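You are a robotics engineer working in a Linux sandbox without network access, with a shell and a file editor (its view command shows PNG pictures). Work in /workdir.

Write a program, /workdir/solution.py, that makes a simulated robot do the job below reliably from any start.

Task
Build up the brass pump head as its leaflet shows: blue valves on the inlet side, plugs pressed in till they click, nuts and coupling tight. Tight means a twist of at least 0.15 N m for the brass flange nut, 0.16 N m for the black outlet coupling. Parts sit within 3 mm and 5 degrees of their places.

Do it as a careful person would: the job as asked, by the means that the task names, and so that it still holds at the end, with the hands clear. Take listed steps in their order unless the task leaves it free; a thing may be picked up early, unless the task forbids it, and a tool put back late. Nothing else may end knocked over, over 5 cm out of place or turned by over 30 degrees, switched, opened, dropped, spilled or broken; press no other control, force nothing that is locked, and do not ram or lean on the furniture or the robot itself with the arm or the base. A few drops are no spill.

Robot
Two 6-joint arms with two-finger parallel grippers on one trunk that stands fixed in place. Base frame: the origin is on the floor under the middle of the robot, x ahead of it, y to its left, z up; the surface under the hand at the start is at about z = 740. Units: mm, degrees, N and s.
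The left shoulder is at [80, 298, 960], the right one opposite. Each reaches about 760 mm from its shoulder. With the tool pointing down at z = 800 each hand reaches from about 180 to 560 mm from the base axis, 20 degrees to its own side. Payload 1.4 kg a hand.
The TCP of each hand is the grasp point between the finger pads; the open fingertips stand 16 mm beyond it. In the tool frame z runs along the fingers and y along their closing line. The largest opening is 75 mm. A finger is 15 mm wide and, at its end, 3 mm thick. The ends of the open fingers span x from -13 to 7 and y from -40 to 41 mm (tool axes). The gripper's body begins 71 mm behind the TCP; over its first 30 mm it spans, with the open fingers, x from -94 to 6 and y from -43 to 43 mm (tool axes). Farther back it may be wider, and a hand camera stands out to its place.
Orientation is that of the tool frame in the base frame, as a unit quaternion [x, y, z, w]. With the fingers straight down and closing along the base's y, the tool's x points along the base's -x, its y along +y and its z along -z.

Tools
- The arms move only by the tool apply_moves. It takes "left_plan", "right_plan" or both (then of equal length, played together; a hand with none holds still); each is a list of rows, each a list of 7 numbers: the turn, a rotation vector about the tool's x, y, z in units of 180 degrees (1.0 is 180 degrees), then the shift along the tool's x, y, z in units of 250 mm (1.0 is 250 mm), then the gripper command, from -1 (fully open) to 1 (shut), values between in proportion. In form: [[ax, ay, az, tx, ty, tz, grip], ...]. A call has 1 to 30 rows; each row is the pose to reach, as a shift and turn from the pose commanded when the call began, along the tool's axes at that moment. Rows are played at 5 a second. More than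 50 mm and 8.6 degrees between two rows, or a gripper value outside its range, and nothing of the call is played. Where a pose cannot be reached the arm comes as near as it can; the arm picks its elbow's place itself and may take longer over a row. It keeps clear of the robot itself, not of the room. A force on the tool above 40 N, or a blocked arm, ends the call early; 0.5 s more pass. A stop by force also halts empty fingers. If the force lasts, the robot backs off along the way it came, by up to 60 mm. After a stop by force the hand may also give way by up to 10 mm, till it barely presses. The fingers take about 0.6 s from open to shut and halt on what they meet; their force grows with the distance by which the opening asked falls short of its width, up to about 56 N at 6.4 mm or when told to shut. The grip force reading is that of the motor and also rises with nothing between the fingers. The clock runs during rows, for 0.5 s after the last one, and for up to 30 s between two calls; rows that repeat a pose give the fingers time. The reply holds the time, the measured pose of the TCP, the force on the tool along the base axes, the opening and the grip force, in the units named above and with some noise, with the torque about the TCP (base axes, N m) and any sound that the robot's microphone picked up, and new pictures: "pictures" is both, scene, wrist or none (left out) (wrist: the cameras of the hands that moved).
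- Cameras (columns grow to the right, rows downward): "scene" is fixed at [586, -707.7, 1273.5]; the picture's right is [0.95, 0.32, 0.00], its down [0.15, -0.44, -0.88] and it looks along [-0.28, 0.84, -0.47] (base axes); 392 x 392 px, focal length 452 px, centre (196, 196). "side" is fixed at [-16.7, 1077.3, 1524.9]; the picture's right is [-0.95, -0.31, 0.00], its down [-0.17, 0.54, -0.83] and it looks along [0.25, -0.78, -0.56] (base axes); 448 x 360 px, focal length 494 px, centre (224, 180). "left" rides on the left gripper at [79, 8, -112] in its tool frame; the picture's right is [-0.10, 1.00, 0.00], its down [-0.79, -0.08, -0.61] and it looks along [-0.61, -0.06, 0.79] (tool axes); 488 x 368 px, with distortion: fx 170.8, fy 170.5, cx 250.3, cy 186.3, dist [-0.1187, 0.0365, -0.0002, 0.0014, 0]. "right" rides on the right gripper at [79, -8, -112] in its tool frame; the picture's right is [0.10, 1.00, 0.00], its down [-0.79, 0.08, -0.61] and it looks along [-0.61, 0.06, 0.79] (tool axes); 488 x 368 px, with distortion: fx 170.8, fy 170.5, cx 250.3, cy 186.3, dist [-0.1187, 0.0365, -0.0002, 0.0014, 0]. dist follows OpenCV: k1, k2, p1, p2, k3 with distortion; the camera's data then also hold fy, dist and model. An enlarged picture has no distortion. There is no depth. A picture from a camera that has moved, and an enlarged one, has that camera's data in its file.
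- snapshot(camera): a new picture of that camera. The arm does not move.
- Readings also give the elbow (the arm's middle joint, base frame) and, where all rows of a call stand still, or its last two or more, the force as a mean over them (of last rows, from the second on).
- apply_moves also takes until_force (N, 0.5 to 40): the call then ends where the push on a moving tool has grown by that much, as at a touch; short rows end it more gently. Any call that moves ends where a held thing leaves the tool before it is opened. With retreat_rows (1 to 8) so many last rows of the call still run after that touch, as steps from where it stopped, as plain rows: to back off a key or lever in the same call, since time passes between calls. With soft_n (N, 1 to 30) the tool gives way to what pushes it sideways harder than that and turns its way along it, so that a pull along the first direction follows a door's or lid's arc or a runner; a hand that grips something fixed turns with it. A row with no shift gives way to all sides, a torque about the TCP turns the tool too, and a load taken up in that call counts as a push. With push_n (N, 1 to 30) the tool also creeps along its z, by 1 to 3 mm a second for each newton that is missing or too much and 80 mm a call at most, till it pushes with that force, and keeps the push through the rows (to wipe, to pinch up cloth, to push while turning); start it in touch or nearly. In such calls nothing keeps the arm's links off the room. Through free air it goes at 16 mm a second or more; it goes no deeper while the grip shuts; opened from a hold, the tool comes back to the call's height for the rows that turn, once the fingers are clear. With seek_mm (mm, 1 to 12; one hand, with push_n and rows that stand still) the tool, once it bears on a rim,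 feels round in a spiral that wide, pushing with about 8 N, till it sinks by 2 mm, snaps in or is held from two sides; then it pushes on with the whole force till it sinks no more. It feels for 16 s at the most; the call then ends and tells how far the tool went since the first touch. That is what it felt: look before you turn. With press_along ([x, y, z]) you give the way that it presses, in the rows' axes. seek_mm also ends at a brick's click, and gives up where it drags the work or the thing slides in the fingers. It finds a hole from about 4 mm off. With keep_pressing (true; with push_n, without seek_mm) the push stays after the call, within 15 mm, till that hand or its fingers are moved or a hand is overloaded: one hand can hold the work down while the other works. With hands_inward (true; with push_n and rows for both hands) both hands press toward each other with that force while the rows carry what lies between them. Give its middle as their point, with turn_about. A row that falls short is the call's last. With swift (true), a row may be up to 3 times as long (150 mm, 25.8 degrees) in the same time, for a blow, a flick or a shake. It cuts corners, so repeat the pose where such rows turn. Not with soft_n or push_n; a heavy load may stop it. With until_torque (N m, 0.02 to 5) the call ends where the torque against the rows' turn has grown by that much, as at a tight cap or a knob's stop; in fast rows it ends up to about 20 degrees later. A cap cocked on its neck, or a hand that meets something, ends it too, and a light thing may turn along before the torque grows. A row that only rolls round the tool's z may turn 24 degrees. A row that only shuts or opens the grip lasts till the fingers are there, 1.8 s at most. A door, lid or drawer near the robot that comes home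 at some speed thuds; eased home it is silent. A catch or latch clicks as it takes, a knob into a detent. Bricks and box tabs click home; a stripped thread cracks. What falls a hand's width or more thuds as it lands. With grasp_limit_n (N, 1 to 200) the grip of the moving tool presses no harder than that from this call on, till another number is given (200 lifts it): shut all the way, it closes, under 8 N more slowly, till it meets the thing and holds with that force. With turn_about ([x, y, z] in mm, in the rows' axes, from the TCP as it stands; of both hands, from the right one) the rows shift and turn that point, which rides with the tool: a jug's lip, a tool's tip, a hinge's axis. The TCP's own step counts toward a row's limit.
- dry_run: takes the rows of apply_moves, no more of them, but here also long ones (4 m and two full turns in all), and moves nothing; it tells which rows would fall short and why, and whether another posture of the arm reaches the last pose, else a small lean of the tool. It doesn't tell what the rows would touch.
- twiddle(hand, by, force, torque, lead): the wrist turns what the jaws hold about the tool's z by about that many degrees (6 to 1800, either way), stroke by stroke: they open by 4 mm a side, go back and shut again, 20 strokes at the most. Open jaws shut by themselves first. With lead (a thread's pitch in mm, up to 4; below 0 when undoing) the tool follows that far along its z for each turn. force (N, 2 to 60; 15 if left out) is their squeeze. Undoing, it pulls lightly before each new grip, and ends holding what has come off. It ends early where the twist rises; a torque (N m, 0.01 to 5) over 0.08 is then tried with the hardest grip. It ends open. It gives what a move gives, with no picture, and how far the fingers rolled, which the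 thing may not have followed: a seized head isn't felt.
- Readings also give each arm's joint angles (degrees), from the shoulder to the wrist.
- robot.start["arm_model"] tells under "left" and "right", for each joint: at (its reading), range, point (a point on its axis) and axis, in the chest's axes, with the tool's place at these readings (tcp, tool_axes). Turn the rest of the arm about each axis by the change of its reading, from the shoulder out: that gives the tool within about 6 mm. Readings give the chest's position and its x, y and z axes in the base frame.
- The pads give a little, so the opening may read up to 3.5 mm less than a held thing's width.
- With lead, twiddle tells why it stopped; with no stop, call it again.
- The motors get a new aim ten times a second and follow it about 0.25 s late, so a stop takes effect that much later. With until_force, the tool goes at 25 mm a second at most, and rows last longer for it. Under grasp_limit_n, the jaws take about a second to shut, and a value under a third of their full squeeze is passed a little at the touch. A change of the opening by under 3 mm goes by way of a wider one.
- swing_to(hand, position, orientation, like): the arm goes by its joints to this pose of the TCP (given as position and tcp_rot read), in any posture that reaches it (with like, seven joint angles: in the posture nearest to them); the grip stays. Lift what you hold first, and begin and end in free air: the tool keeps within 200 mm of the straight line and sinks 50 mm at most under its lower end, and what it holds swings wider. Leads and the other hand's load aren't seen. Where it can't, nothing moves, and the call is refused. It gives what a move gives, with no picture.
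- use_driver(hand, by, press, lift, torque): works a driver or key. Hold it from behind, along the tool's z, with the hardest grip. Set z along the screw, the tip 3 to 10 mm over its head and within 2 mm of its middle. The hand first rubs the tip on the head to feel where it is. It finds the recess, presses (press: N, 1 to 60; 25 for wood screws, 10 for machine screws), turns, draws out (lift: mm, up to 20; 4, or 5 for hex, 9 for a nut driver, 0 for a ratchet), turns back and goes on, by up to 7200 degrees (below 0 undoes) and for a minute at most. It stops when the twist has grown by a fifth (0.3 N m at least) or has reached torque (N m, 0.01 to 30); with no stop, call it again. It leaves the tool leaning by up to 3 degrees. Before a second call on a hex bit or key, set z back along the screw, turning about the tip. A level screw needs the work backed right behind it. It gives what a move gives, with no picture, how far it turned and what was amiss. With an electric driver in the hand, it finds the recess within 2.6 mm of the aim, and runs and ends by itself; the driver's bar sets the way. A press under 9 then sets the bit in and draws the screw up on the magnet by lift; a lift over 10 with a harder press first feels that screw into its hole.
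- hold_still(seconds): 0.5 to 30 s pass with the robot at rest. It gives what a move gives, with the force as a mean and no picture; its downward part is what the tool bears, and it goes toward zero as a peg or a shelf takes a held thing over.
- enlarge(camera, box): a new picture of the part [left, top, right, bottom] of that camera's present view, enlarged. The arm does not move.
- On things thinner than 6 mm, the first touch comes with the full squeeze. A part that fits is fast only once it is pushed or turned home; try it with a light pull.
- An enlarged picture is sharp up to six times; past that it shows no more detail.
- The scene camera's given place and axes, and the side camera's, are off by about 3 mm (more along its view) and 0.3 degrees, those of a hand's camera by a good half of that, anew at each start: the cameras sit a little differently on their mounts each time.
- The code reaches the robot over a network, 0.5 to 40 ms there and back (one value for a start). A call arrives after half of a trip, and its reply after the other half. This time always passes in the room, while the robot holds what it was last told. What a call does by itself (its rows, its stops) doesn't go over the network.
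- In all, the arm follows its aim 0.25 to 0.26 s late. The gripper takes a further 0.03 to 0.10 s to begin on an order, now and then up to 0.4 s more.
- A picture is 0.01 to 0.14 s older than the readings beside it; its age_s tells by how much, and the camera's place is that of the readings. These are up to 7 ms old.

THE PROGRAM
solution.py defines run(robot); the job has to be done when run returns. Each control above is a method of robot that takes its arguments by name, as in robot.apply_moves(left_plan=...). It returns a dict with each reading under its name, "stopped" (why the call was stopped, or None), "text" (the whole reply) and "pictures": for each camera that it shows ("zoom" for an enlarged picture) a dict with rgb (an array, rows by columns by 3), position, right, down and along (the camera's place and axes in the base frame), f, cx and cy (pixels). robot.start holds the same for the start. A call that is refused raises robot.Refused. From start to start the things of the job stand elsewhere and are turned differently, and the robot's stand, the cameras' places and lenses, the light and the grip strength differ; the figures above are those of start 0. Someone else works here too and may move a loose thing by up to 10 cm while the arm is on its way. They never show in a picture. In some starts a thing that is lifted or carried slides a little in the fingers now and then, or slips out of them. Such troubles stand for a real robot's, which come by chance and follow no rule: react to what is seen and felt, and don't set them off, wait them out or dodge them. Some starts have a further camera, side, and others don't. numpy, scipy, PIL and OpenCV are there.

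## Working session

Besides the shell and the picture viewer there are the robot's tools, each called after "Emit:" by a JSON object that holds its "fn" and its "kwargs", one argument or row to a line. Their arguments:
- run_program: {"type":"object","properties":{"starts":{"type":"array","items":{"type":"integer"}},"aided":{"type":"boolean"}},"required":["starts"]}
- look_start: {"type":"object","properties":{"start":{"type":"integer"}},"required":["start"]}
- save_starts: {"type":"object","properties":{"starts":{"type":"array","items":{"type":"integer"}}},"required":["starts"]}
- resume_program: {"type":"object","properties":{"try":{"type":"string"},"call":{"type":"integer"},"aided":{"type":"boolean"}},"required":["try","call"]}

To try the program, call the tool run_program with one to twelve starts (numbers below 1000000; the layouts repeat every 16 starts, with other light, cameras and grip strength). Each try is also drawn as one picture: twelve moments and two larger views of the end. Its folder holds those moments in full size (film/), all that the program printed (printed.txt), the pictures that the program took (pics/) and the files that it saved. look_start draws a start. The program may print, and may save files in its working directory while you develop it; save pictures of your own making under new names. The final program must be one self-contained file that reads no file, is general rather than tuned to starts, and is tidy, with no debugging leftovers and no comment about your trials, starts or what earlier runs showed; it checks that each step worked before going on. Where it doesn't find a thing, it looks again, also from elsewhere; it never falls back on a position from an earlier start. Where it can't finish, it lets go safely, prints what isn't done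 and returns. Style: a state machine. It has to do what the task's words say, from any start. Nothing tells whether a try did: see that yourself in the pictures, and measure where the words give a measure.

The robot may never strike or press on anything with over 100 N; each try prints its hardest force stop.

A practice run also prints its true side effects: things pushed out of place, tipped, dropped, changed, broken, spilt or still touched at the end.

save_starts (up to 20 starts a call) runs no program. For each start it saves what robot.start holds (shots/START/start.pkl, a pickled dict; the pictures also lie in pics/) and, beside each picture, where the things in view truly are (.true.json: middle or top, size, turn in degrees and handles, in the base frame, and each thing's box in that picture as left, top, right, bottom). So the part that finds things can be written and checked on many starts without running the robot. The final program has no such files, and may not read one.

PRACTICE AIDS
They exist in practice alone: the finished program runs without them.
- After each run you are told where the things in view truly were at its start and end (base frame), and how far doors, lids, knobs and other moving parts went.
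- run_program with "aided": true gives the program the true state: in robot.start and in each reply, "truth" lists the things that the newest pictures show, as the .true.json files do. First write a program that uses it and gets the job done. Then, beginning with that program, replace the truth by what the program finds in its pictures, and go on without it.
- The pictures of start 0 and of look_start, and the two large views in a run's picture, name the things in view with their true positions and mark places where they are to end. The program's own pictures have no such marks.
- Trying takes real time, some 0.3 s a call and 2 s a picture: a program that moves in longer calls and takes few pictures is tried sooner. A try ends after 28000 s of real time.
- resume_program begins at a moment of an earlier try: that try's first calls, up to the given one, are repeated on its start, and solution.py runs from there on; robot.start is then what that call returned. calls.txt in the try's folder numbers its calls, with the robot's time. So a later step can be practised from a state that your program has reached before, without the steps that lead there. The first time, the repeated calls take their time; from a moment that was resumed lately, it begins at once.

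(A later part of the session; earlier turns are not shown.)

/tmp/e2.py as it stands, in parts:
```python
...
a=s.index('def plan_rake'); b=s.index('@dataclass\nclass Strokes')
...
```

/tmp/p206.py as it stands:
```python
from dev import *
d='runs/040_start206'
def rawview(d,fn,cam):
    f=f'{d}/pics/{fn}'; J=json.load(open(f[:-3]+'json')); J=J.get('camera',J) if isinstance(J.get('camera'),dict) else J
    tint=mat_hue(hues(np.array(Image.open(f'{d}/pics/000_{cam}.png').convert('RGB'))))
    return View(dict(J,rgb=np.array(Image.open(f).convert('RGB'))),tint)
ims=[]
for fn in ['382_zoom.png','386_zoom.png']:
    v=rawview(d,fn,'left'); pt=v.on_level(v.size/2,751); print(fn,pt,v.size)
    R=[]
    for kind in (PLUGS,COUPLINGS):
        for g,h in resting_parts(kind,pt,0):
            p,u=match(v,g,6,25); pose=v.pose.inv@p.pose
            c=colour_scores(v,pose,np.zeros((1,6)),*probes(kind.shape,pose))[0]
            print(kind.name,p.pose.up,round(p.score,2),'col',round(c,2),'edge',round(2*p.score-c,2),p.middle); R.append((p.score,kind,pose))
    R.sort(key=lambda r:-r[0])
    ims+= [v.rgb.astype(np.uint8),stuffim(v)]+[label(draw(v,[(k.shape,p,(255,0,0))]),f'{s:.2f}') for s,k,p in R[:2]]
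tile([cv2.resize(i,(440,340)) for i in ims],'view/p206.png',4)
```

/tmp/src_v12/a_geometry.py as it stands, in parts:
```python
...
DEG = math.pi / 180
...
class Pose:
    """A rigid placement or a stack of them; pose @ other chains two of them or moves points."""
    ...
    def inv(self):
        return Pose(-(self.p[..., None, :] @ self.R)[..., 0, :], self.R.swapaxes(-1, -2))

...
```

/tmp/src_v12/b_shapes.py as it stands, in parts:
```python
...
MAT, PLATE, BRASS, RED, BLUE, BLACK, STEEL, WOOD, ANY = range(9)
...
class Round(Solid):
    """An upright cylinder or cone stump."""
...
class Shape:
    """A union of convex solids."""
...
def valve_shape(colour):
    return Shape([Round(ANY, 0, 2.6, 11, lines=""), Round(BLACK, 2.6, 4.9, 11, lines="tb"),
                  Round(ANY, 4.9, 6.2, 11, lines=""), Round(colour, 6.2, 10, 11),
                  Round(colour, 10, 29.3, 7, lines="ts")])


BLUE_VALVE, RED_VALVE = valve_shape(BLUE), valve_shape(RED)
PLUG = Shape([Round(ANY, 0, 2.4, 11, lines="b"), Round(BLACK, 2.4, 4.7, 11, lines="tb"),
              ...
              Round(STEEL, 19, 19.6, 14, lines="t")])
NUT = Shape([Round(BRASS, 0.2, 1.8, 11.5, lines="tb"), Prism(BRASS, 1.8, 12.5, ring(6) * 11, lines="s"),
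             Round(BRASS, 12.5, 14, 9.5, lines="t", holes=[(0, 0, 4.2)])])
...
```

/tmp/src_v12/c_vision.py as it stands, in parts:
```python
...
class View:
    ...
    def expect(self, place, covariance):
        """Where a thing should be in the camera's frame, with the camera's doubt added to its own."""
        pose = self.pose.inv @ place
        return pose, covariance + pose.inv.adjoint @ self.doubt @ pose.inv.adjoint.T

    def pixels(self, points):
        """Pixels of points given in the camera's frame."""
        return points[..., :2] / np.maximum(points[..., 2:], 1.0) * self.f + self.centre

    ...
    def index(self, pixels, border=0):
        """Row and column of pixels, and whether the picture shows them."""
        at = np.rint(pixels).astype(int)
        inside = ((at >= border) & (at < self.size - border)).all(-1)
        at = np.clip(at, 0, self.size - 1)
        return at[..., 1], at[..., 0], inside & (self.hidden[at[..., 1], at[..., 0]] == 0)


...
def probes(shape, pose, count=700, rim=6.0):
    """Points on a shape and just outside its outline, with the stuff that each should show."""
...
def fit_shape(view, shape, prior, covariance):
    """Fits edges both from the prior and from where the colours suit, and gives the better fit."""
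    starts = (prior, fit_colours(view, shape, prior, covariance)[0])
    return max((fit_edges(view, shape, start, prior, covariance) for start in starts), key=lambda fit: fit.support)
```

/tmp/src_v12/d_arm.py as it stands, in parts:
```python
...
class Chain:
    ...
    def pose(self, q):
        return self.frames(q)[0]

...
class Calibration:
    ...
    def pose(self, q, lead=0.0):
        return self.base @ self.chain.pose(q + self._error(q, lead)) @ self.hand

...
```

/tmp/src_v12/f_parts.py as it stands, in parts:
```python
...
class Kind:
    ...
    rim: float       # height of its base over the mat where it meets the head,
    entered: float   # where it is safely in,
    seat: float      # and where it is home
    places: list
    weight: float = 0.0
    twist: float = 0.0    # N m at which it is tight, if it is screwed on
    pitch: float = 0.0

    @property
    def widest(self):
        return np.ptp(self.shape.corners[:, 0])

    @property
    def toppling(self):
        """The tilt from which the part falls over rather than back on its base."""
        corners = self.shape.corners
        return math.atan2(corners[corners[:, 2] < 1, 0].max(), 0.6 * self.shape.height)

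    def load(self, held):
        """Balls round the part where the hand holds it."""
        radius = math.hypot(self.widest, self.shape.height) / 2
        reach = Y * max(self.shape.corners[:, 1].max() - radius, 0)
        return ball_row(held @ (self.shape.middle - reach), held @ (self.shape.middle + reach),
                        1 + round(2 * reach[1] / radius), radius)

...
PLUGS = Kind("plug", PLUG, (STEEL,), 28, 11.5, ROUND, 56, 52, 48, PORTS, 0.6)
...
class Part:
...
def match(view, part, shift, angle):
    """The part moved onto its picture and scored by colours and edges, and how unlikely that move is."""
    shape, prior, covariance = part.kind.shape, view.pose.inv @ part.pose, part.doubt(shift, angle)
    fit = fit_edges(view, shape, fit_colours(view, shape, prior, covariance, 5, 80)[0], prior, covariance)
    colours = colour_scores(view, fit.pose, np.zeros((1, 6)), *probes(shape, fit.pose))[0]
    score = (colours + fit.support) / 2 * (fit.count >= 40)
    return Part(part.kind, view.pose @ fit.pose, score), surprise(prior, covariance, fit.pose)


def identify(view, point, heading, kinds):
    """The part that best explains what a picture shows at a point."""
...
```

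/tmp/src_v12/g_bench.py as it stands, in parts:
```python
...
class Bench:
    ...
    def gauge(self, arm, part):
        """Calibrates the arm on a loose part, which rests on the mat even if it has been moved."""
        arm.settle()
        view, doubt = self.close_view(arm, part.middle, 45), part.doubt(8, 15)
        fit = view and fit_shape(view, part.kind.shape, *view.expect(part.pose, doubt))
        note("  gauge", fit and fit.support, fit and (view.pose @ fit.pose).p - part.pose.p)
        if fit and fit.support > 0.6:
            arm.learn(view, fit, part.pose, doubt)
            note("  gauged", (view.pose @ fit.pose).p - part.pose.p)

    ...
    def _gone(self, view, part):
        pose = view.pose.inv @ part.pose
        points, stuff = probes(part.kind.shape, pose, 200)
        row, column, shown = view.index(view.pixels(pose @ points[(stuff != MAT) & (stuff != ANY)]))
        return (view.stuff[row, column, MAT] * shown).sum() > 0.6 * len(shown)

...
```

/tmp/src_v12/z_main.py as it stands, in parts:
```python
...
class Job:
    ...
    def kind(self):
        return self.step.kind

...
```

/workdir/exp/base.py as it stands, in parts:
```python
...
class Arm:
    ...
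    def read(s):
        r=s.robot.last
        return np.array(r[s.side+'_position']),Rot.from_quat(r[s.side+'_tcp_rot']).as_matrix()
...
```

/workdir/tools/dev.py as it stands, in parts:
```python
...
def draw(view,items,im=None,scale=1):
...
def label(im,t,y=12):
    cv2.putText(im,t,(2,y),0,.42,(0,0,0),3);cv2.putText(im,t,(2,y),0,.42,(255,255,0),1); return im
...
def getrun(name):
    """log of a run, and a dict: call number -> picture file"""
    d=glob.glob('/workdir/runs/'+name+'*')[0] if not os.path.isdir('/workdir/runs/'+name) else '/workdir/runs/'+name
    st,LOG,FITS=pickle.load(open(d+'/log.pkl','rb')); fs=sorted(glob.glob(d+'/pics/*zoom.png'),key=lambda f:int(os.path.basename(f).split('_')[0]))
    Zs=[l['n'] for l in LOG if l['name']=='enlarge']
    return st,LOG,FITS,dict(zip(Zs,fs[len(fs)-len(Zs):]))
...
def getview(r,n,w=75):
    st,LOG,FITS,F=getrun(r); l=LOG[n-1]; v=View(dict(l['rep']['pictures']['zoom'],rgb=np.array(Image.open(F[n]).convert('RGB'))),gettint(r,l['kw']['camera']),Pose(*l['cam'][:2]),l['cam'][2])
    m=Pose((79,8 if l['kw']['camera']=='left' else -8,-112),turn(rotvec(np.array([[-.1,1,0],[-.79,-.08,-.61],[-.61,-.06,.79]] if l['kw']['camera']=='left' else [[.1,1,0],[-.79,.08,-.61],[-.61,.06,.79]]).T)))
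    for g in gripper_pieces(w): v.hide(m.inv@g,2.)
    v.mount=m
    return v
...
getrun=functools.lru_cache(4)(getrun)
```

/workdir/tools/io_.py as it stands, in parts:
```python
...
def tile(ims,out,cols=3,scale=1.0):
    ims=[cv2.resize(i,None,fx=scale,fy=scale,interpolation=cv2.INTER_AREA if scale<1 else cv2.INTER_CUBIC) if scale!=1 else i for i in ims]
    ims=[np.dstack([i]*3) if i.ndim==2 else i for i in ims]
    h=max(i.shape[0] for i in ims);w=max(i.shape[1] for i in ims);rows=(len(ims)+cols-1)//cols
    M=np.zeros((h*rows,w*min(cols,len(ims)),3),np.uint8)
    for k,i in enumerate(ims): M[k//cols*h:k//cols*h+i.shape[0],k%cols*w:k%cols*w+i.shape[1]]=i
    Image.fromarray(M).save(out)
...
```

View /workdir/view/p206.png

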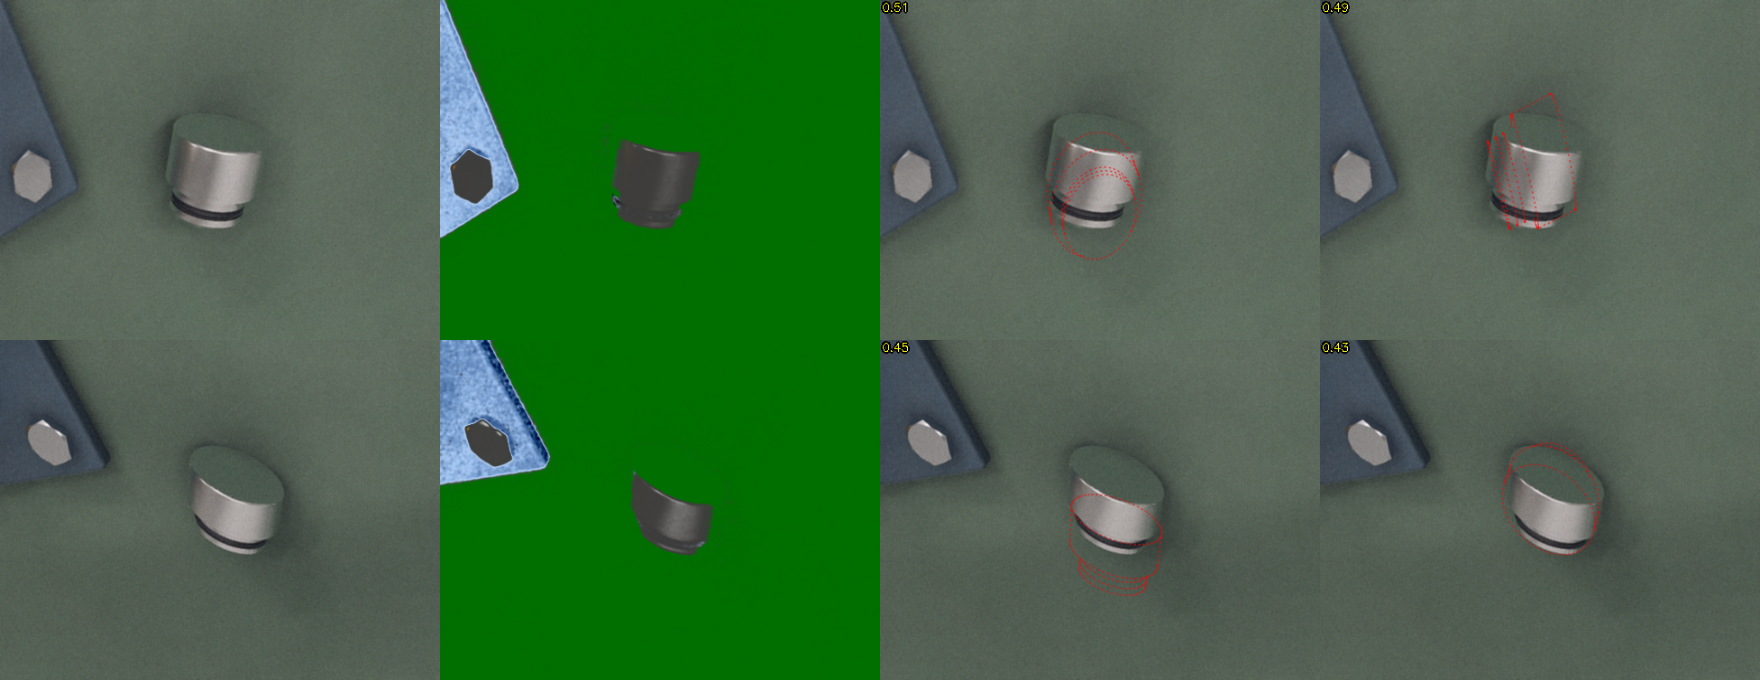

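```bash
cd /workdir && python3 - <<'E'
import re
p='src/b_shapes.py'; s=open(p).read()
old=s[s.index('BLUE_VALVE, RED_VALVE = '):s.index('NUT = Shape(')]
new='''def plug_shape(foot, side, top):
    """Polished steel looks grey only where it faces up; elsewhere it mirrors the mat."""
    return Shape([Round(foot, 0, 2.4, 11, lines="b"), Round(BLACK, 2.4, 4.7, 11, lines="tb"),
                  Round(ANY, 4.7, 8, 11, lines=""), Round(side, 8, 19, 14, lines="bs"),
                  Round(top, 19, 19.6, 14, lines="t")])


BLUE_VALVE, RED_VALVE = valve_shape(BLUE), valve_shape(RED)
PLUG, LYING_PLUG, UPTURNED_PLUG = plug_shape(ANY, ANY, STEEL), plug_shape(ANY, STEEL, ANY), plug_shape(STEEL, ANY, ANY)
'''
s=s.replace(old,new); open(p,'w').write(s)
p='src/f_parts.py'; s=open(p).read()
s=s.replace('''    @property
    def heading(self):
        axis = self.pose.up if''','''    @property
    def look(self):
        """Its shape, coloured as it shows in this pose."""
        plugs = (PLUG, LYING_PLUG, UPTURNED_PLUG)
        return plugs[round(self.pose.tilt / (90 * DEG))] if self.kind is PLUGS else self.kind.shape

    @property
    def heading(self):
        axis = self.pose.up if''')
s=s.replace("shape, prior, covariance = part.kind.shape, view","shape, prior, covariance = part.look, view")
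open(p,'w').write(s)
p='src/g_bench.py'; s=open(p).read()
s=s.replace("probes(part.kind.shape, pose, 200)","probes(part.look, pose, 200)").replace("fit_shape(view, part.kind.shape, *view.expect(part.pose, doubt))","fit_shape(view, part.look, *view.expect(part.pose, doubt))")
open(p,'w').write(s)
E
sed -i 's/probes(kind.shape,pose)/probes(p.look,pose)/' /tmp/p206.py; ./py tools/raw.py 040_start206 386 440 | grep -E "at \[ ?(49|50|51)"; ./py /tmp/p206.py; cat tools/build.py; ls -t exp | head -5; cat exp/$(ls -t exp | head -1); grep -l "left the tool" runs/*/printed.txt
```

```text
393 559.4s at [497. 155.] w 562 438_zoom.png cam [ 340.  218. 1039.]
394 559.6s at [511. 187.] w 177 439_zoom.png cam [ 340.  218. 1040.]
397 563.0s at [497. 333.] w 574 443_zoom.png cam [ 381.  337. 1054.]
398 563.2s at [500. 189.] w 192 444_zoom.png cam [ 381.  337. 1054.]
412 578.4s at [511. 190.] w 185 458_zoom.png cam [ 391.  153. 1041.]
416 582.0s at [506. 184.] w 179 462_zoom.png cam [ 370.  276. 1038.]
382_zoom.png [502.78 190.1  751.  ] [488 372]
plug [ 0. -0.  1.] 0.42 col 0.59 edge 0.24 [499.71 188.99 749.75]
plug [-0. -0. -1.] 0.54 col 0.81 edge 0.27 [502.48 188.36 749.77]
plug [ 0.79 -0.62 -0.04] 0.48 col 0.68 edge 0.28 [498.33 187.66 754.15]
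plug [-0.72  0.69  0.05] 0.5 col 0.77 edge 0.24 [502.22 187.02 753.63]
plug [-0.84  0.55 -0.03] 0.61 col 0.8 edge 0.41 [501.42 187.82 754.16]
plug [-0.84  0.55 -0.03] 0.61 col 0.8 edge 0.42 [501.37 187.62 753.74]
plug [ 0.37 -0.87  0.34] 0.45 col 0.68 edge 0.22 [504.05 187.95 753.73]
plug [ 0.64 -0.75 -0.14] 0.45 col 0.65 edge 0.25 [498.14 188.95 753.86]
coupling [-0.  0.  1.] 0.12 col 0.14 edge 0.1 [514.7  185.18 765.  ]
coupling [-0.  0. -1.] 0.12 col 0.09 edge 0.15 [496.9  193.75 764.98]
coupling [0.79 0.57 0.22] 0.15 col 0.14 edge 0.17 [509.76 203.21 760.19]
coupling [0.35 0.93 0.08] 0.15 col 0.15 edge 0.14 [518.34 194.6  759.25]
coupling [-0.81  0.55 -0.18] 0.14 col 0.13 edge 0.14 [499.14 197.46 757.04]
coupling [-0.92  0.4  -0.07] 0.08 col 0.06 edge 0.1 [489.59 182.62 757.51]
coupling [-0.32 -0.94 -0.05] 0.14 col 0.15 edge 0.13 [500.7  177.15 757.94]
coupling [ 0.8  -0.52 -0.29] 0.12 col 0.11 edge 0.14 [499.92 179.25 757.79]
386_zoom.png [502.31 189.64 751.  ] [488 372]
plug [-0.  0.  1.] 0.43 col 0.56 edge 0.3 [499.07 195.77 749.7 ]
plug [ 0.  0. -1.] 0.52 col 0.77 edge 0.28 [501.3  194.73 749.81]
plug [ 0.96 -0.26 -0.07] 0.45 col 0.61 edge 0.29 [496.93 199.23 754.89]
plug [-0.71  0.69  0.14] 0.59 col 0.82 edge 0.35 [499.21 196.24 754.02]
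plug [-0.84  0.54 -0.03] 0.64 col 0.82 edge 0.46 [500.13 196.19 753.65]
plug [-0.87  0.49  0.  ] 0.61 col 0.81 edge 0.41 [499.98 196.72 753.95]
plug [ 0.13 -0.99 -0.08] 0.38 col 0.54 edge 0.22 [498.1  199.06 754.64]
plug [ 0.88 -0.41 -0.25] 0.48 col 0.67 edge 0.28 [495.85 200.02 756.64]
coupling [0. 0. 1.] 0.11 col 0.11 edge 0.12 [515.2  184.99 765.03]
coupling [ 0.  0. -1.] 0.07 col 0.03 edge 0.11 [502.56 193.35 765.  ]
coupling [0.92 0.31 0.22] 0.11 col 0.09 edge 0.13 [505.23 206.61 759.68]
coupling [ 0.61  0.79 -0.02] 0.15 col 0.11 edge 0.19 [520.   195.06 757.85]
coupling [-0.87  0.49 -0.04] 0.09 col 0.05 edge 0.13 [498.83 204.41 757.64]
coupling [-0.78  0.62 -0.09] 0.11 col 0.05 edge 0.17 [487.21 198.52 756.88]
coupling [ 0.19 -0.98  0.03] 0.09 col 0.07 edge 0.11 [508.02 184.99 758.38]
coupling [ 0.58 -0.81 -0.06] 0.09 col 0.03 edge 0.16 [497.96 183.27 758.43]
"""python3 tools/build.py [final] [exp/foo.py] [RUN:CALL to resume from a snapshot]  -> solution.py   (final strips note()/peek() statements)"""
import sys,glob,pickle,zlib,base64,ast
args=sys.argv[1:]; final='final' in args
files=sorted(glob.glob('/workdir/src/[a-z]_*.py'))+[a for a in args if a.endswith('.py')]
text='\n\n\n'.join(open(f).read().strip('\n') for f in files)+'\n'
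if final:
    drop=set()
    for n in ast.walk(ast.parse(text)):
        if isinstance(n,ast.Expr) and isinstance(n.value,ast.Call) and getattr(n.value.func,'id','') in('note','peek'): drop|=set(range(n.lineno,n.end_lineno+1))
    text=''.join(l for k,l in enumerate(text.splitlines(True),1) if k not in drop)
else:
    res='None'
    for a in args:
        if ':' in a:
            r,c=a.split(':'); st,S=pickle.load(open(glob.glob(f'/workdir/runs/{r}*')[0]+'/snaps.pkl','rb'))
            res='pickle.loads(zlib.decompress(base64.b64decode(%r)))'%base64.b64encode(zlib.compress(pickle.dumps(dict(S[int(c)],start=st))))
    text+='\n\n'+open('/workdir/tools/hook.py').read()+'RESUME='+res+'\n'
open('/workdir/solution.py','w').write(text); compile(text,'solution.py','exec'); print('built',args,text.count('\n'))
x15.py
x14.py
x13.py
x12.py
x11.py
CAP=330
_init=Job.__init__
def _i(j,r):
    _init(j,r); j.steps=[s for s in j.steps if s.kind is COVERS]
Job.__init__=_i
_plans=Job.plans
def _p(j,parts):
    yield from _plans(j,sorted([p for p in parts if p.middle[0]<262],key=lambda p:p.middle[0])[:1])
Job.plans=_p
def _c(j): print('got it'); return None
Job.carry=_c
runs/015_start19/printed.txt
runs/015_start22/printed.txt
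runs/015_start23/printed.txt
runs/015_start27/printed.txt
runs/017_start33/printed.txt
runs/017_start42/printed.txt
runs/018_start51/printed.txt
runs/018_start55/printed.txt
runs/019_start64/printed.txt
runs/019_start65/printed.txt
runs/019_start72/printed.txt
runs/019_start74/printed.txt
runs/019_start76/printed.txt
runs/019_start78/printed.txt
runs/019_start79/printed.txt
runs/020_start88/printed.txt
runs/020_start94/printed.txt
runs/022_start104/printed.txt
runs/022_start89/printed.txt
runs/025_start112/printed.txt
runs/025_start120/printed.txt
runs/028_start138/printed.txt
runs/028_start140/printed.txt
runs/028_start141/printed.txt
runs/028_start152/printed.txt
runs/029_start168/printed.txt
runs/031_start149/printed.txt
runs/031_start154/printed.txt
runs/032_start164/printed.txt
runs/032_start165/printed.txt
runs/032_start166/printed.txt
runs/032_start171/printed.txt
runs/034_start178/printed.txt
runs/035_start201/printed.txt
runs/035_start232/printed.txt
runs/037_start172/printed.txt
runs/040_start206/printed.txt
```

View /workdir/view/p206.png

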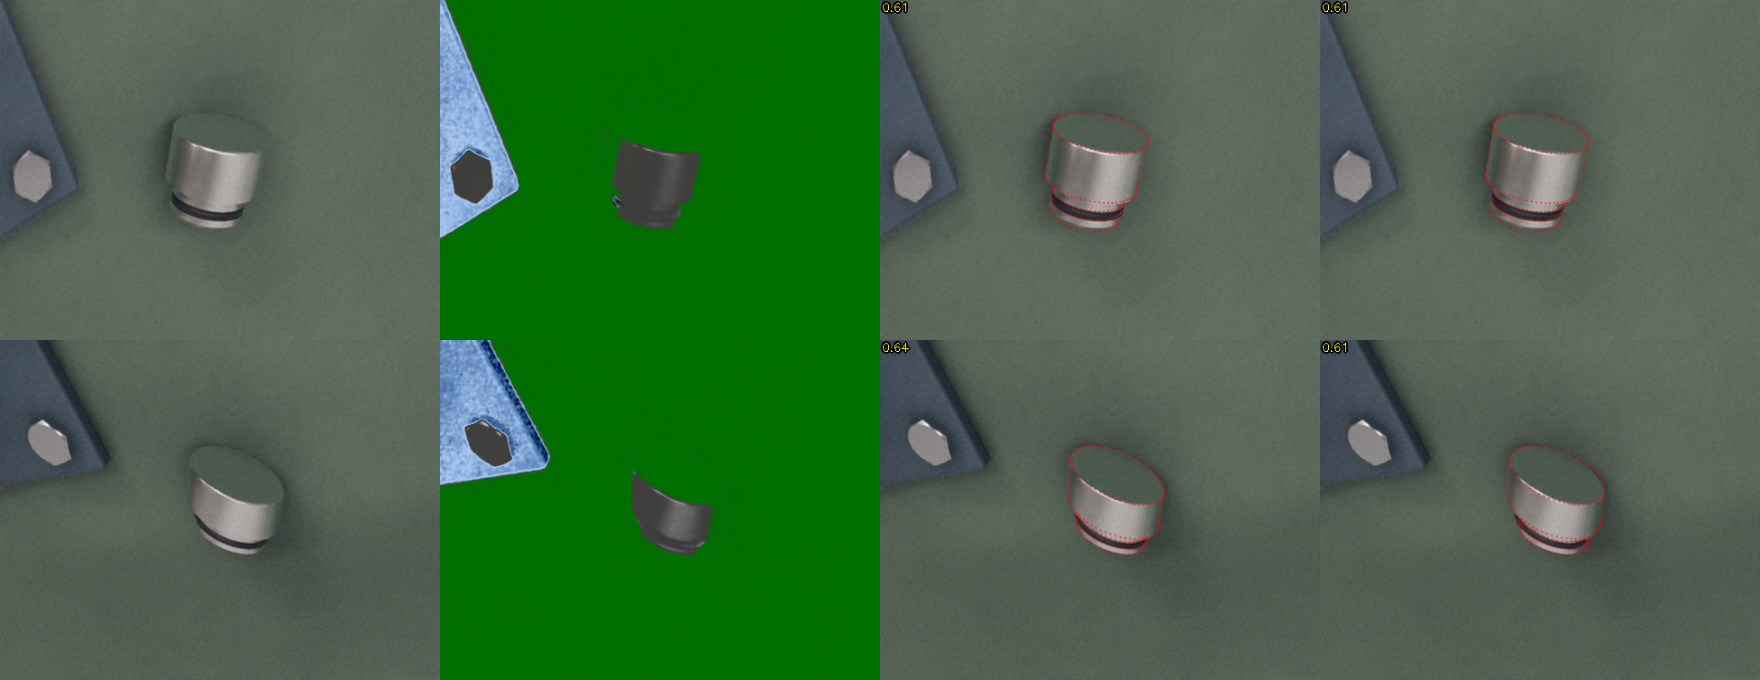

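```bash
cd /workdir && for f in exp/x1[0-4].py; do echo "== $f"; cat $f | head -40; done; cat tools/hook.py; ls runs/*/log.pkl | sed 's/runs.//;s/_start.*//' | uniq -c | tr '\n' ' '; nproc
```

```text
== exp/x10.py
CAP=99999
TR=dict(n=0)
def _ins(j):
    arm,kind=j.arm,j.kind; v=TR['n']%4; TR['n']+=1; t0=STATE['t']
    pos=lambda:((arm.tool@j.held).p-j.rim.p)
    J=arm.chain.jacobian(arm.q,j.held.p)[:3,SHOULDER]; u=np.r_[unit(J[:2]/J[2]),0]; w=np.cross(Z,u); M=np.array([u,w,Z]); o=[]
    rec=lambda:o.append((M@pos()).round(1))
    if v==0:
        trim(arm,j.held,j.rim.shifted(1.5*Z),0,.8); sink(arm,j.held.p,pos()[2]+11); rec()
    if v==1:
        trim(arm,j.held,j.rim.shifted(7*Z),0,1.3); sink(arm,j.held.p,pos()[2]-2); rec()
        trim(arm,j.held,j.rim,0,.8); rec(); sink(arm,j.held.p,pos()[2]+11); rec()
    if v>=2:
        trim(arm,j.held,j.rim.shifted(6*Z),0,1.0); sink(arm,j.held.p,pos()[2]+6); rec()
        for k in range(3):
            if pos()[2]<-3.3: break
            if v==2: way=unit(-pos()*(X+Y)+.7*u*(k==0)); path=np.outer(np.linspace(0,12,8),way)
            else: path=np.outer(np.r_[np.linspace(0,12,7),np.linspace(8,-10,7),0],[u,w,u][k])
            arm.play(bearing_along(arm,arm.tool.shifted(path),j.held.p,2)); rec()
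    note('TRIAL',v,'IN' if pos()[2]<-3.3 else 'top' if pos()[2]>2 else 'rim',round(STATE['t']-t0),*o,arm.force)
    j.rise(kind.rim+16-j.height)
    if TR['n']>=32: return None
    return State.ALIGN
Job.insert=_ins
== exp/x11.py
def _eng(j): return State.FINISH
Job.engage=_eng
== exp/x12.py
CAP=330
_init=Job.__init__
def _i(j,r):
    _init(j,r); j.steps=[s for s in j.steps if s.kind is NUTS]
Job.__init__=_i
_FULL=Shape(HEAD.solids+[s.moved(np.r_[p,k.seat]) for k in (COVERS,NUTS) for p in k.places for s in k.shape.solids])
_things=Bench.things
def _t(b,but=None):
    r=_things(b,but); r[1]=(_FULL,b.head); return r
Bench.things=_t
_plans=Job.plans
def _p(j,parts):
    if not hasattr(j,'far'): j.far=max(parts,key=lambda p:p.middle[0]).middle
    part=min(parts,key=lambda p:norm(p.middle-j.far),default=None)
    if part: j.far=part.middle
    for p in _plans(j,[part] if part else []):
        if p and p.track is not None: note('  rake',p.cost,np.degrees(p.arm.calibration.joints(p.tool)).round(),180-p.tool.tilt/DEG,p.track[-1])
        yield p
Job.plans=_p
def _c(j): print('got it'); return None
Job.carry=_c
== exp/x13.py
CAP=420
_init=Job.__init__
def _i(j,r):
    _init(j,r); j.steps=[s for s in j.steps if s.kind is NUTS][::-1]
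Job.__init__=_i
_FULL=Shape(HEAD.solids+[s.moved(np.r_[p,k.seat]) for k in (COVERS,NUTS) for p in k.places[:3] for s in k.shape.solids])
_things=Bench.things
def _t(b,but=None):
    r=_things(b,but); r[1]=(_FULL,b.head); return r
Bench.things=_t
_plans=Job.plans
def _p(j,parts):
    if not hasattr(j,'far'): j.far=max(parts,key=lambda p:p.middle[0]).middle
    if j.last_seen is not None: j.far=j.last_seen
    part=min(parts,key=lambda p:norm(p.middle-j.far),default=None)
    for p in _plans(j,[part] if part else []):
        if p and p.track is not None: note('  rake',p.cost,np.degrees(p.arm.calibration.joints(p.tool)).round(),180-p.tool.tilt/DEG,p.track[-1])
        yield p
Job.plans=_p
def _c(j): print('got it'); return None
Job.insert=_c
== exp/x14.py
CAP=420
_init=Job.__init__
def _i(j,r):
    _init(j,r); j.steps=[s for s in j.steps if s.kind in (JETTERS,COUPLINGS)]; j.faked=False
Job.__init__=_i
_shut=Job.shut
def _s(j,limit=200):
    if j.kind is COUPLINGS and not j.faked and j.plan.part.upright:
        j.faked=True; z=j.arm.tool.p[2]; j.rise(27); j.arm.grip(0); j.plan.part.pose=j.plan.part.pose.shifted((j.arm.tool.p[2]-z)*Z); note('  FAKE',j.arm.width)
    else: _shut(j,limit)
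Job.shut=_s
def _c(j): print('got it'); return None
Job.engage=_c
# ---- development hook (not in the final program)
import pickle, time, traceback, base64, zlib
np.set_printoptions(precision=2, suppress=True, linewidth=200)
LOG=[]; FITS=[]; NOTES=[]; SNAPS={}; STATE=dict(t=0)
def note(*a):
    NOTES.append(f"[{len(LOG)} {STATE['t']:.0f}s] "+' '.join(f'{x:.2f}' if isinstance(x,(float,np.floating)) else ' '.join(str(x).split()).replace('[ ','[').replace(' ]',']') if isinstance(x,np.ndarray) else str(x) for x in a))
def twdeg(t): return np.r_[t[:3],np.degrees(t[3:])]
def peek(robot,c,r=45,cam='scene'):
    lens=robot.start['pictures'].get(cam); b=lens and picture_box(lens,camera_pose(lens).inv@ball(c,r))
    return b and robot.enlarge(camera=cam,box=b)['pictures']['zoom']
class Rec:
    def __init__(s, robot):
        s.r=robot; s.start=robot.start; s.Refused=robot.Refused
        if RESUME:
            pics={c:dict(p,rgb=np.zeros(p['rgb'],np.uint8)) for c,p in RESUME['start']['pictures'].items()}
            s.start={**RESUME['start'],**{k:v for k,v in robot.start.items() if k!='arm_model'},'pictures':pics}
    def __getattr__(s, name):
        def f(**kw):
            t0=time.time()
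            try: rep=getattr(s.r,name)(**kw)
            except s.Refused as e: note('   >> refused',name,e); raise
            d={k:v for k,v in rep.items() if k!='pictures'}; STATE['t']=rep.get('t',STATE['t'])
            d['pictures']={c:{a:b for a,b in p.items() if a!='rgb'} for c,p in rep.get('pictures',{}).items()}
            LOG.append(dict(n=len(LOG)+1,name=name,kw=kw,rep=d,dt=time.time()-t0))
            extra=[l for l in rep['text'].split('\n') if not l.startswith(('t:','left_','right_','chest','left joints allow','right joints allow'))]
            if extra and name not in('enlarge','snapshot','dry_run'): note('   >>',name,' | '.join(extra))
            return rep
        return f
_View_init=View.__init__
def _vi(s,*a,**k): _View_init(s,*a,**k); s.n=len(LOG); LOG[-1]['cam']=(s.pose.p,s.pose.R,s.doubt)
View.__init__=_vi
_fit_edges=fit_edges
def fit_edges(view,shape,start,prior,covariance,*a,**k):
    f=_fit_edges(view,shape,start,prior,covariance,*a,**k)
    name=next((n for n,v in globals().items() if v is shape),'HEAD')
    old=[i for i in range(max(0,len(FITS)-8),len(FITS)) if FITS[i]['n']==view.n and FITS[i]['name']==name]
    if old and FITS[old[0]]['support']>=f.support: return f
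    if old: FITS.pop(old[0])
    FITS.append(dict(n=view.n,name=name,pix=visible_edges(view,shape,f.pose)[1].astype(np.float32),support=f.support,count=f.count,pose=(f.pose.p,f.pose.R),prior=(prior.p,prior.R),cov=covariance,cam=(view.pose.p,view.pose.R),hidden=cv2.imencode('.png',view.hidden)[1]))
    return f
def _wrap(owner,name,after):
    old=getattr(owner,name) if owner else globals()[name]
    def new(*a,**k): r=old(*a,**k); after(r,*a); return r
    setattr(owner,name,new) if owner else globals().__setitem__(name,new)
_wrap(None,'identify',lambda p,v,pt,h,ks:note('  identify',p.kind.name,p.score,p.middle.round(1),'tilt',round(p.pose.tilt/DEG),'heading',round(p.heading/DEG)) if p.score>.45 and (STATE.get('state')!='survey' or p.score<.66 and p.score>.5 or p.pose.tilt>.03 and p.score>.5) else 0)
_wrap(None,'plan_pick',lambda p,*a:note('  plan',*((p.arm.side,p.cost,np.degrees(p.arm.calibration.joints(p.tool)).round(),'lean',round(180-p.tool.tilt/DEG)) if p else (None,))))
_wrap(None,'plan_drag',lambda p,*a:note('  dragplan',*((p.arm.side,p.cost,np.degrees(p.arm.calibration.joints(p.tool)).round(),p.tool@HEEL,p.track[-1]) if p else (None,))))
_learn=Arm.learn
def _l(s,v,f,*pl):
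    t=s.tool; _learn(s,v,f,*pl)
    if norm(s.tool.p-t.p)>1.2 and STATE.get('state')!='survey' or f.support<.6: note('  sight',f.support,f.count,s.tool.p-t.p)
Arm.learn=_l
def _snap(j):
    b=j.bench
    SNAPS[len(LOG)]=dict(head=(b.head.p,b.head.R),parts=[(KINDS.index(p.kind),p.pose.p,p.pose.R,p.score) for p in b.parts],clear=np.packbits(b.clear),steps=[(KINDS.index(s.kind),s.place) for s in j.steps],poses=[s.pose and (s.pose.p,s.pose.R) for s in j.steps],bare=np.packbits(b.bare),tints=[a.tint for a in j.arms],arm=j.arms.index(j.arm),
        arms=[dict(q=a.q,aim=a.aim,opening=a.opening,width=a.width,state=a.calibration.state.copy(),cov=a.calibration.covariance.copy(),seen=a.calibration.seen_at) for a in j.arms],state=STATE['state'])
def _restore(j):
    S=RESUME; b=j.bench=Bench(Pose(*S['head'])); b.parts=[Part(KINDS[k],Pose(p,R),s) for k,p,R,s in S['parts']]
    b.clear=np.unpackbits(S['clear']).reshape(b.clear.shape)>0; b._chart(); left=[(KINDS[k],p) for k,p in S['steps']]
    j.done=[Step(s.kind,s.place,Pose()) for s in j.steps if (s.kind,s.place) not in left]; b.build_up((s.kind,s.place) for s in j.done)
    b.bare=np.unpackbits(S.get('bare',S['clear'])).reshape(b.clear.shape)>0
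    for a,t in zip(j.arms,S.get('tints',())): a.tint=t
    j.steps=[Step(*s,p and Pose(*p)) for s,p in zip(left,S.get('poses',[None]*30))]; j.arm=j.arms[S['arm']]
    for a,d in zip(j.arms,S['arms']):
        a.q,a.aim,a.opening,a.width=d['q'],d['aim'],d['opening'],d['width']; c=a.calibration; c.state,c.covariance,c.seen_at=d['state'],d['cov'],d['seen']
    return State[S['state'].upper()]
def _state(name):
    old=getattr(Job,name)
    def new(j):
        if name=='find_head' and RESUME: return _restore(j)
        STATE['state']=name; STATE['job']=j
        if name in('choose','grasp','hook','rake','recover','engage') and j.bench: _snap(j)
        if STATE['t']>globals().get("CAP",2900) and name!='finish': note('TIME CAP'); return State.FINISH
        if name not in('screw','regrip','align','insert','release','check'): note(name.upper(),*((j.kind.name,j.step.place) if name=='choose' and j.steps else ()))
        try: r=old(j)
        except (Mishap,j.robot.Refused) as e: note('MISHAP',e); raise
        if name=='survey': note('  parts',[sum(p.kind is k for p in j.bench.parts) for k in KINDS],j.bench.head.p)
        return r
    setattr(Job,name,new)
for _s in State: _state(_s.name.lower())
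_run=run
def run(robot):
    robot=Rec(robot); t0=time.time(); c0=time.process_time()
    try: _run(robot)
    except BaseException: print(traceback.format_exc()[-1200:]); note(traceback.format_exc())
    finally:
        st={k:v for k,v in robot.start.items() if k!='pictures'}; st['pictures']={c:dict(p,rgb=np.shape(p['rgb'])) for c,p in robot.start['pictures'].items()}
        pickle.dump((st,LOG,FITS),open('log.pkl','wb')); pickle.dump((st,SNAPS),open('snaps.pkl','wb')); open('notes.txt','w').write('\n'.join(NOTES)+'\n')
        print(f"calls {len(LOG)} sim {STATE['t']:.0f} real {time.time()-t0:.0f} cpu {time.process_time()-c0:.0f}")
      1 005       8 006       1 007       2 008       1 009       1 010       1 011       6 012       1 013       3 014       5 015       1 016       9 017      11 018      12 019       6 020       1 021      12 022       1 023       1 024      12 025       9 026       8 027       8 029       8 030      12 032       4 033      12 036      12 037       8 038       3 039 2
```

```bash
cd /workdir && cat > /tmp/reg.py <<'E'
from dev import *
from multiprocessing import Pool
newlook=Part.look
def one(r):
    st,LOG,FITS,P=getrun(r); out=[]
    by={}
    for f in FITS: by.setdefault(f['n'],{})[f['name']]=f
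    for n,d in by.items():
        if 'PLUG' not in d or 'COUPLING' not in d or n not in P: continue
        v=getview(r,n); v.hidden=cv2.imdecode(d['PLUG']['hidden'],0); v.pose=Pose(*d['PLUG']['cam'])
        pt=v.pose@Pose(*d['PLUG']['prior'])@PLUG.middle; pt[2]=751
        Part.look=property(lambda s:s.kind.shape); a=identify(v,pt,0,[PLUGS])
        Part.look=newlook; b=identify(v,pt,0,[PLUGS])
        if max(a.score,b.score)<.5: out.append(None); continue
        if a.upright and b.upright: out.append(b.score); continue
        im=draw(v,[(b.look,v.pose.inv@b.pose,(255,0,0))]); c=v.pixels(v.pose.inv@pt); s=30*v.f/(v.pose.inv@pt)[2]
        im=cv2.resize(cv2.getRectSubPix(im,(int(2*s),)*2,tuple(c)),(170,170),interpolation=cv2.INTER_AREA)
        tag=lambda p:f"{np.degrees(p.pose.tilt):.0f} {p.score:.2f}"
        label(im,'old '+tag(a)); label(im,'new '+tag(b),26); label(im,f'{r[:3]}/{r[9:]} {n}',164); out.append((b.score,im))
    return out
if __name__=='__main__':
    O=sum(Pool(2).map(one,sys.argv[1:],1),[]); U=np.array([o for o in O if isinstance(o,float)]); D=sorted([o for o in O if isinstance(o,tuple)],key=lambda o:-o[0])
    print(len(O),'upright',len(U),np.percentile(U,[1,5,50]),'other',len(D)); tile([o[1] for o in D[:50]],'view/reg.png',10)
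E
time ./py /tmp/reg.py $(ls runs | grep -E "^(032|037)_")
```

```text
593 upright 218 [0.66 0.71 0.8 ] other 38
real	5m15.421s
user	10m9.888s
sys	0m1.308s
```

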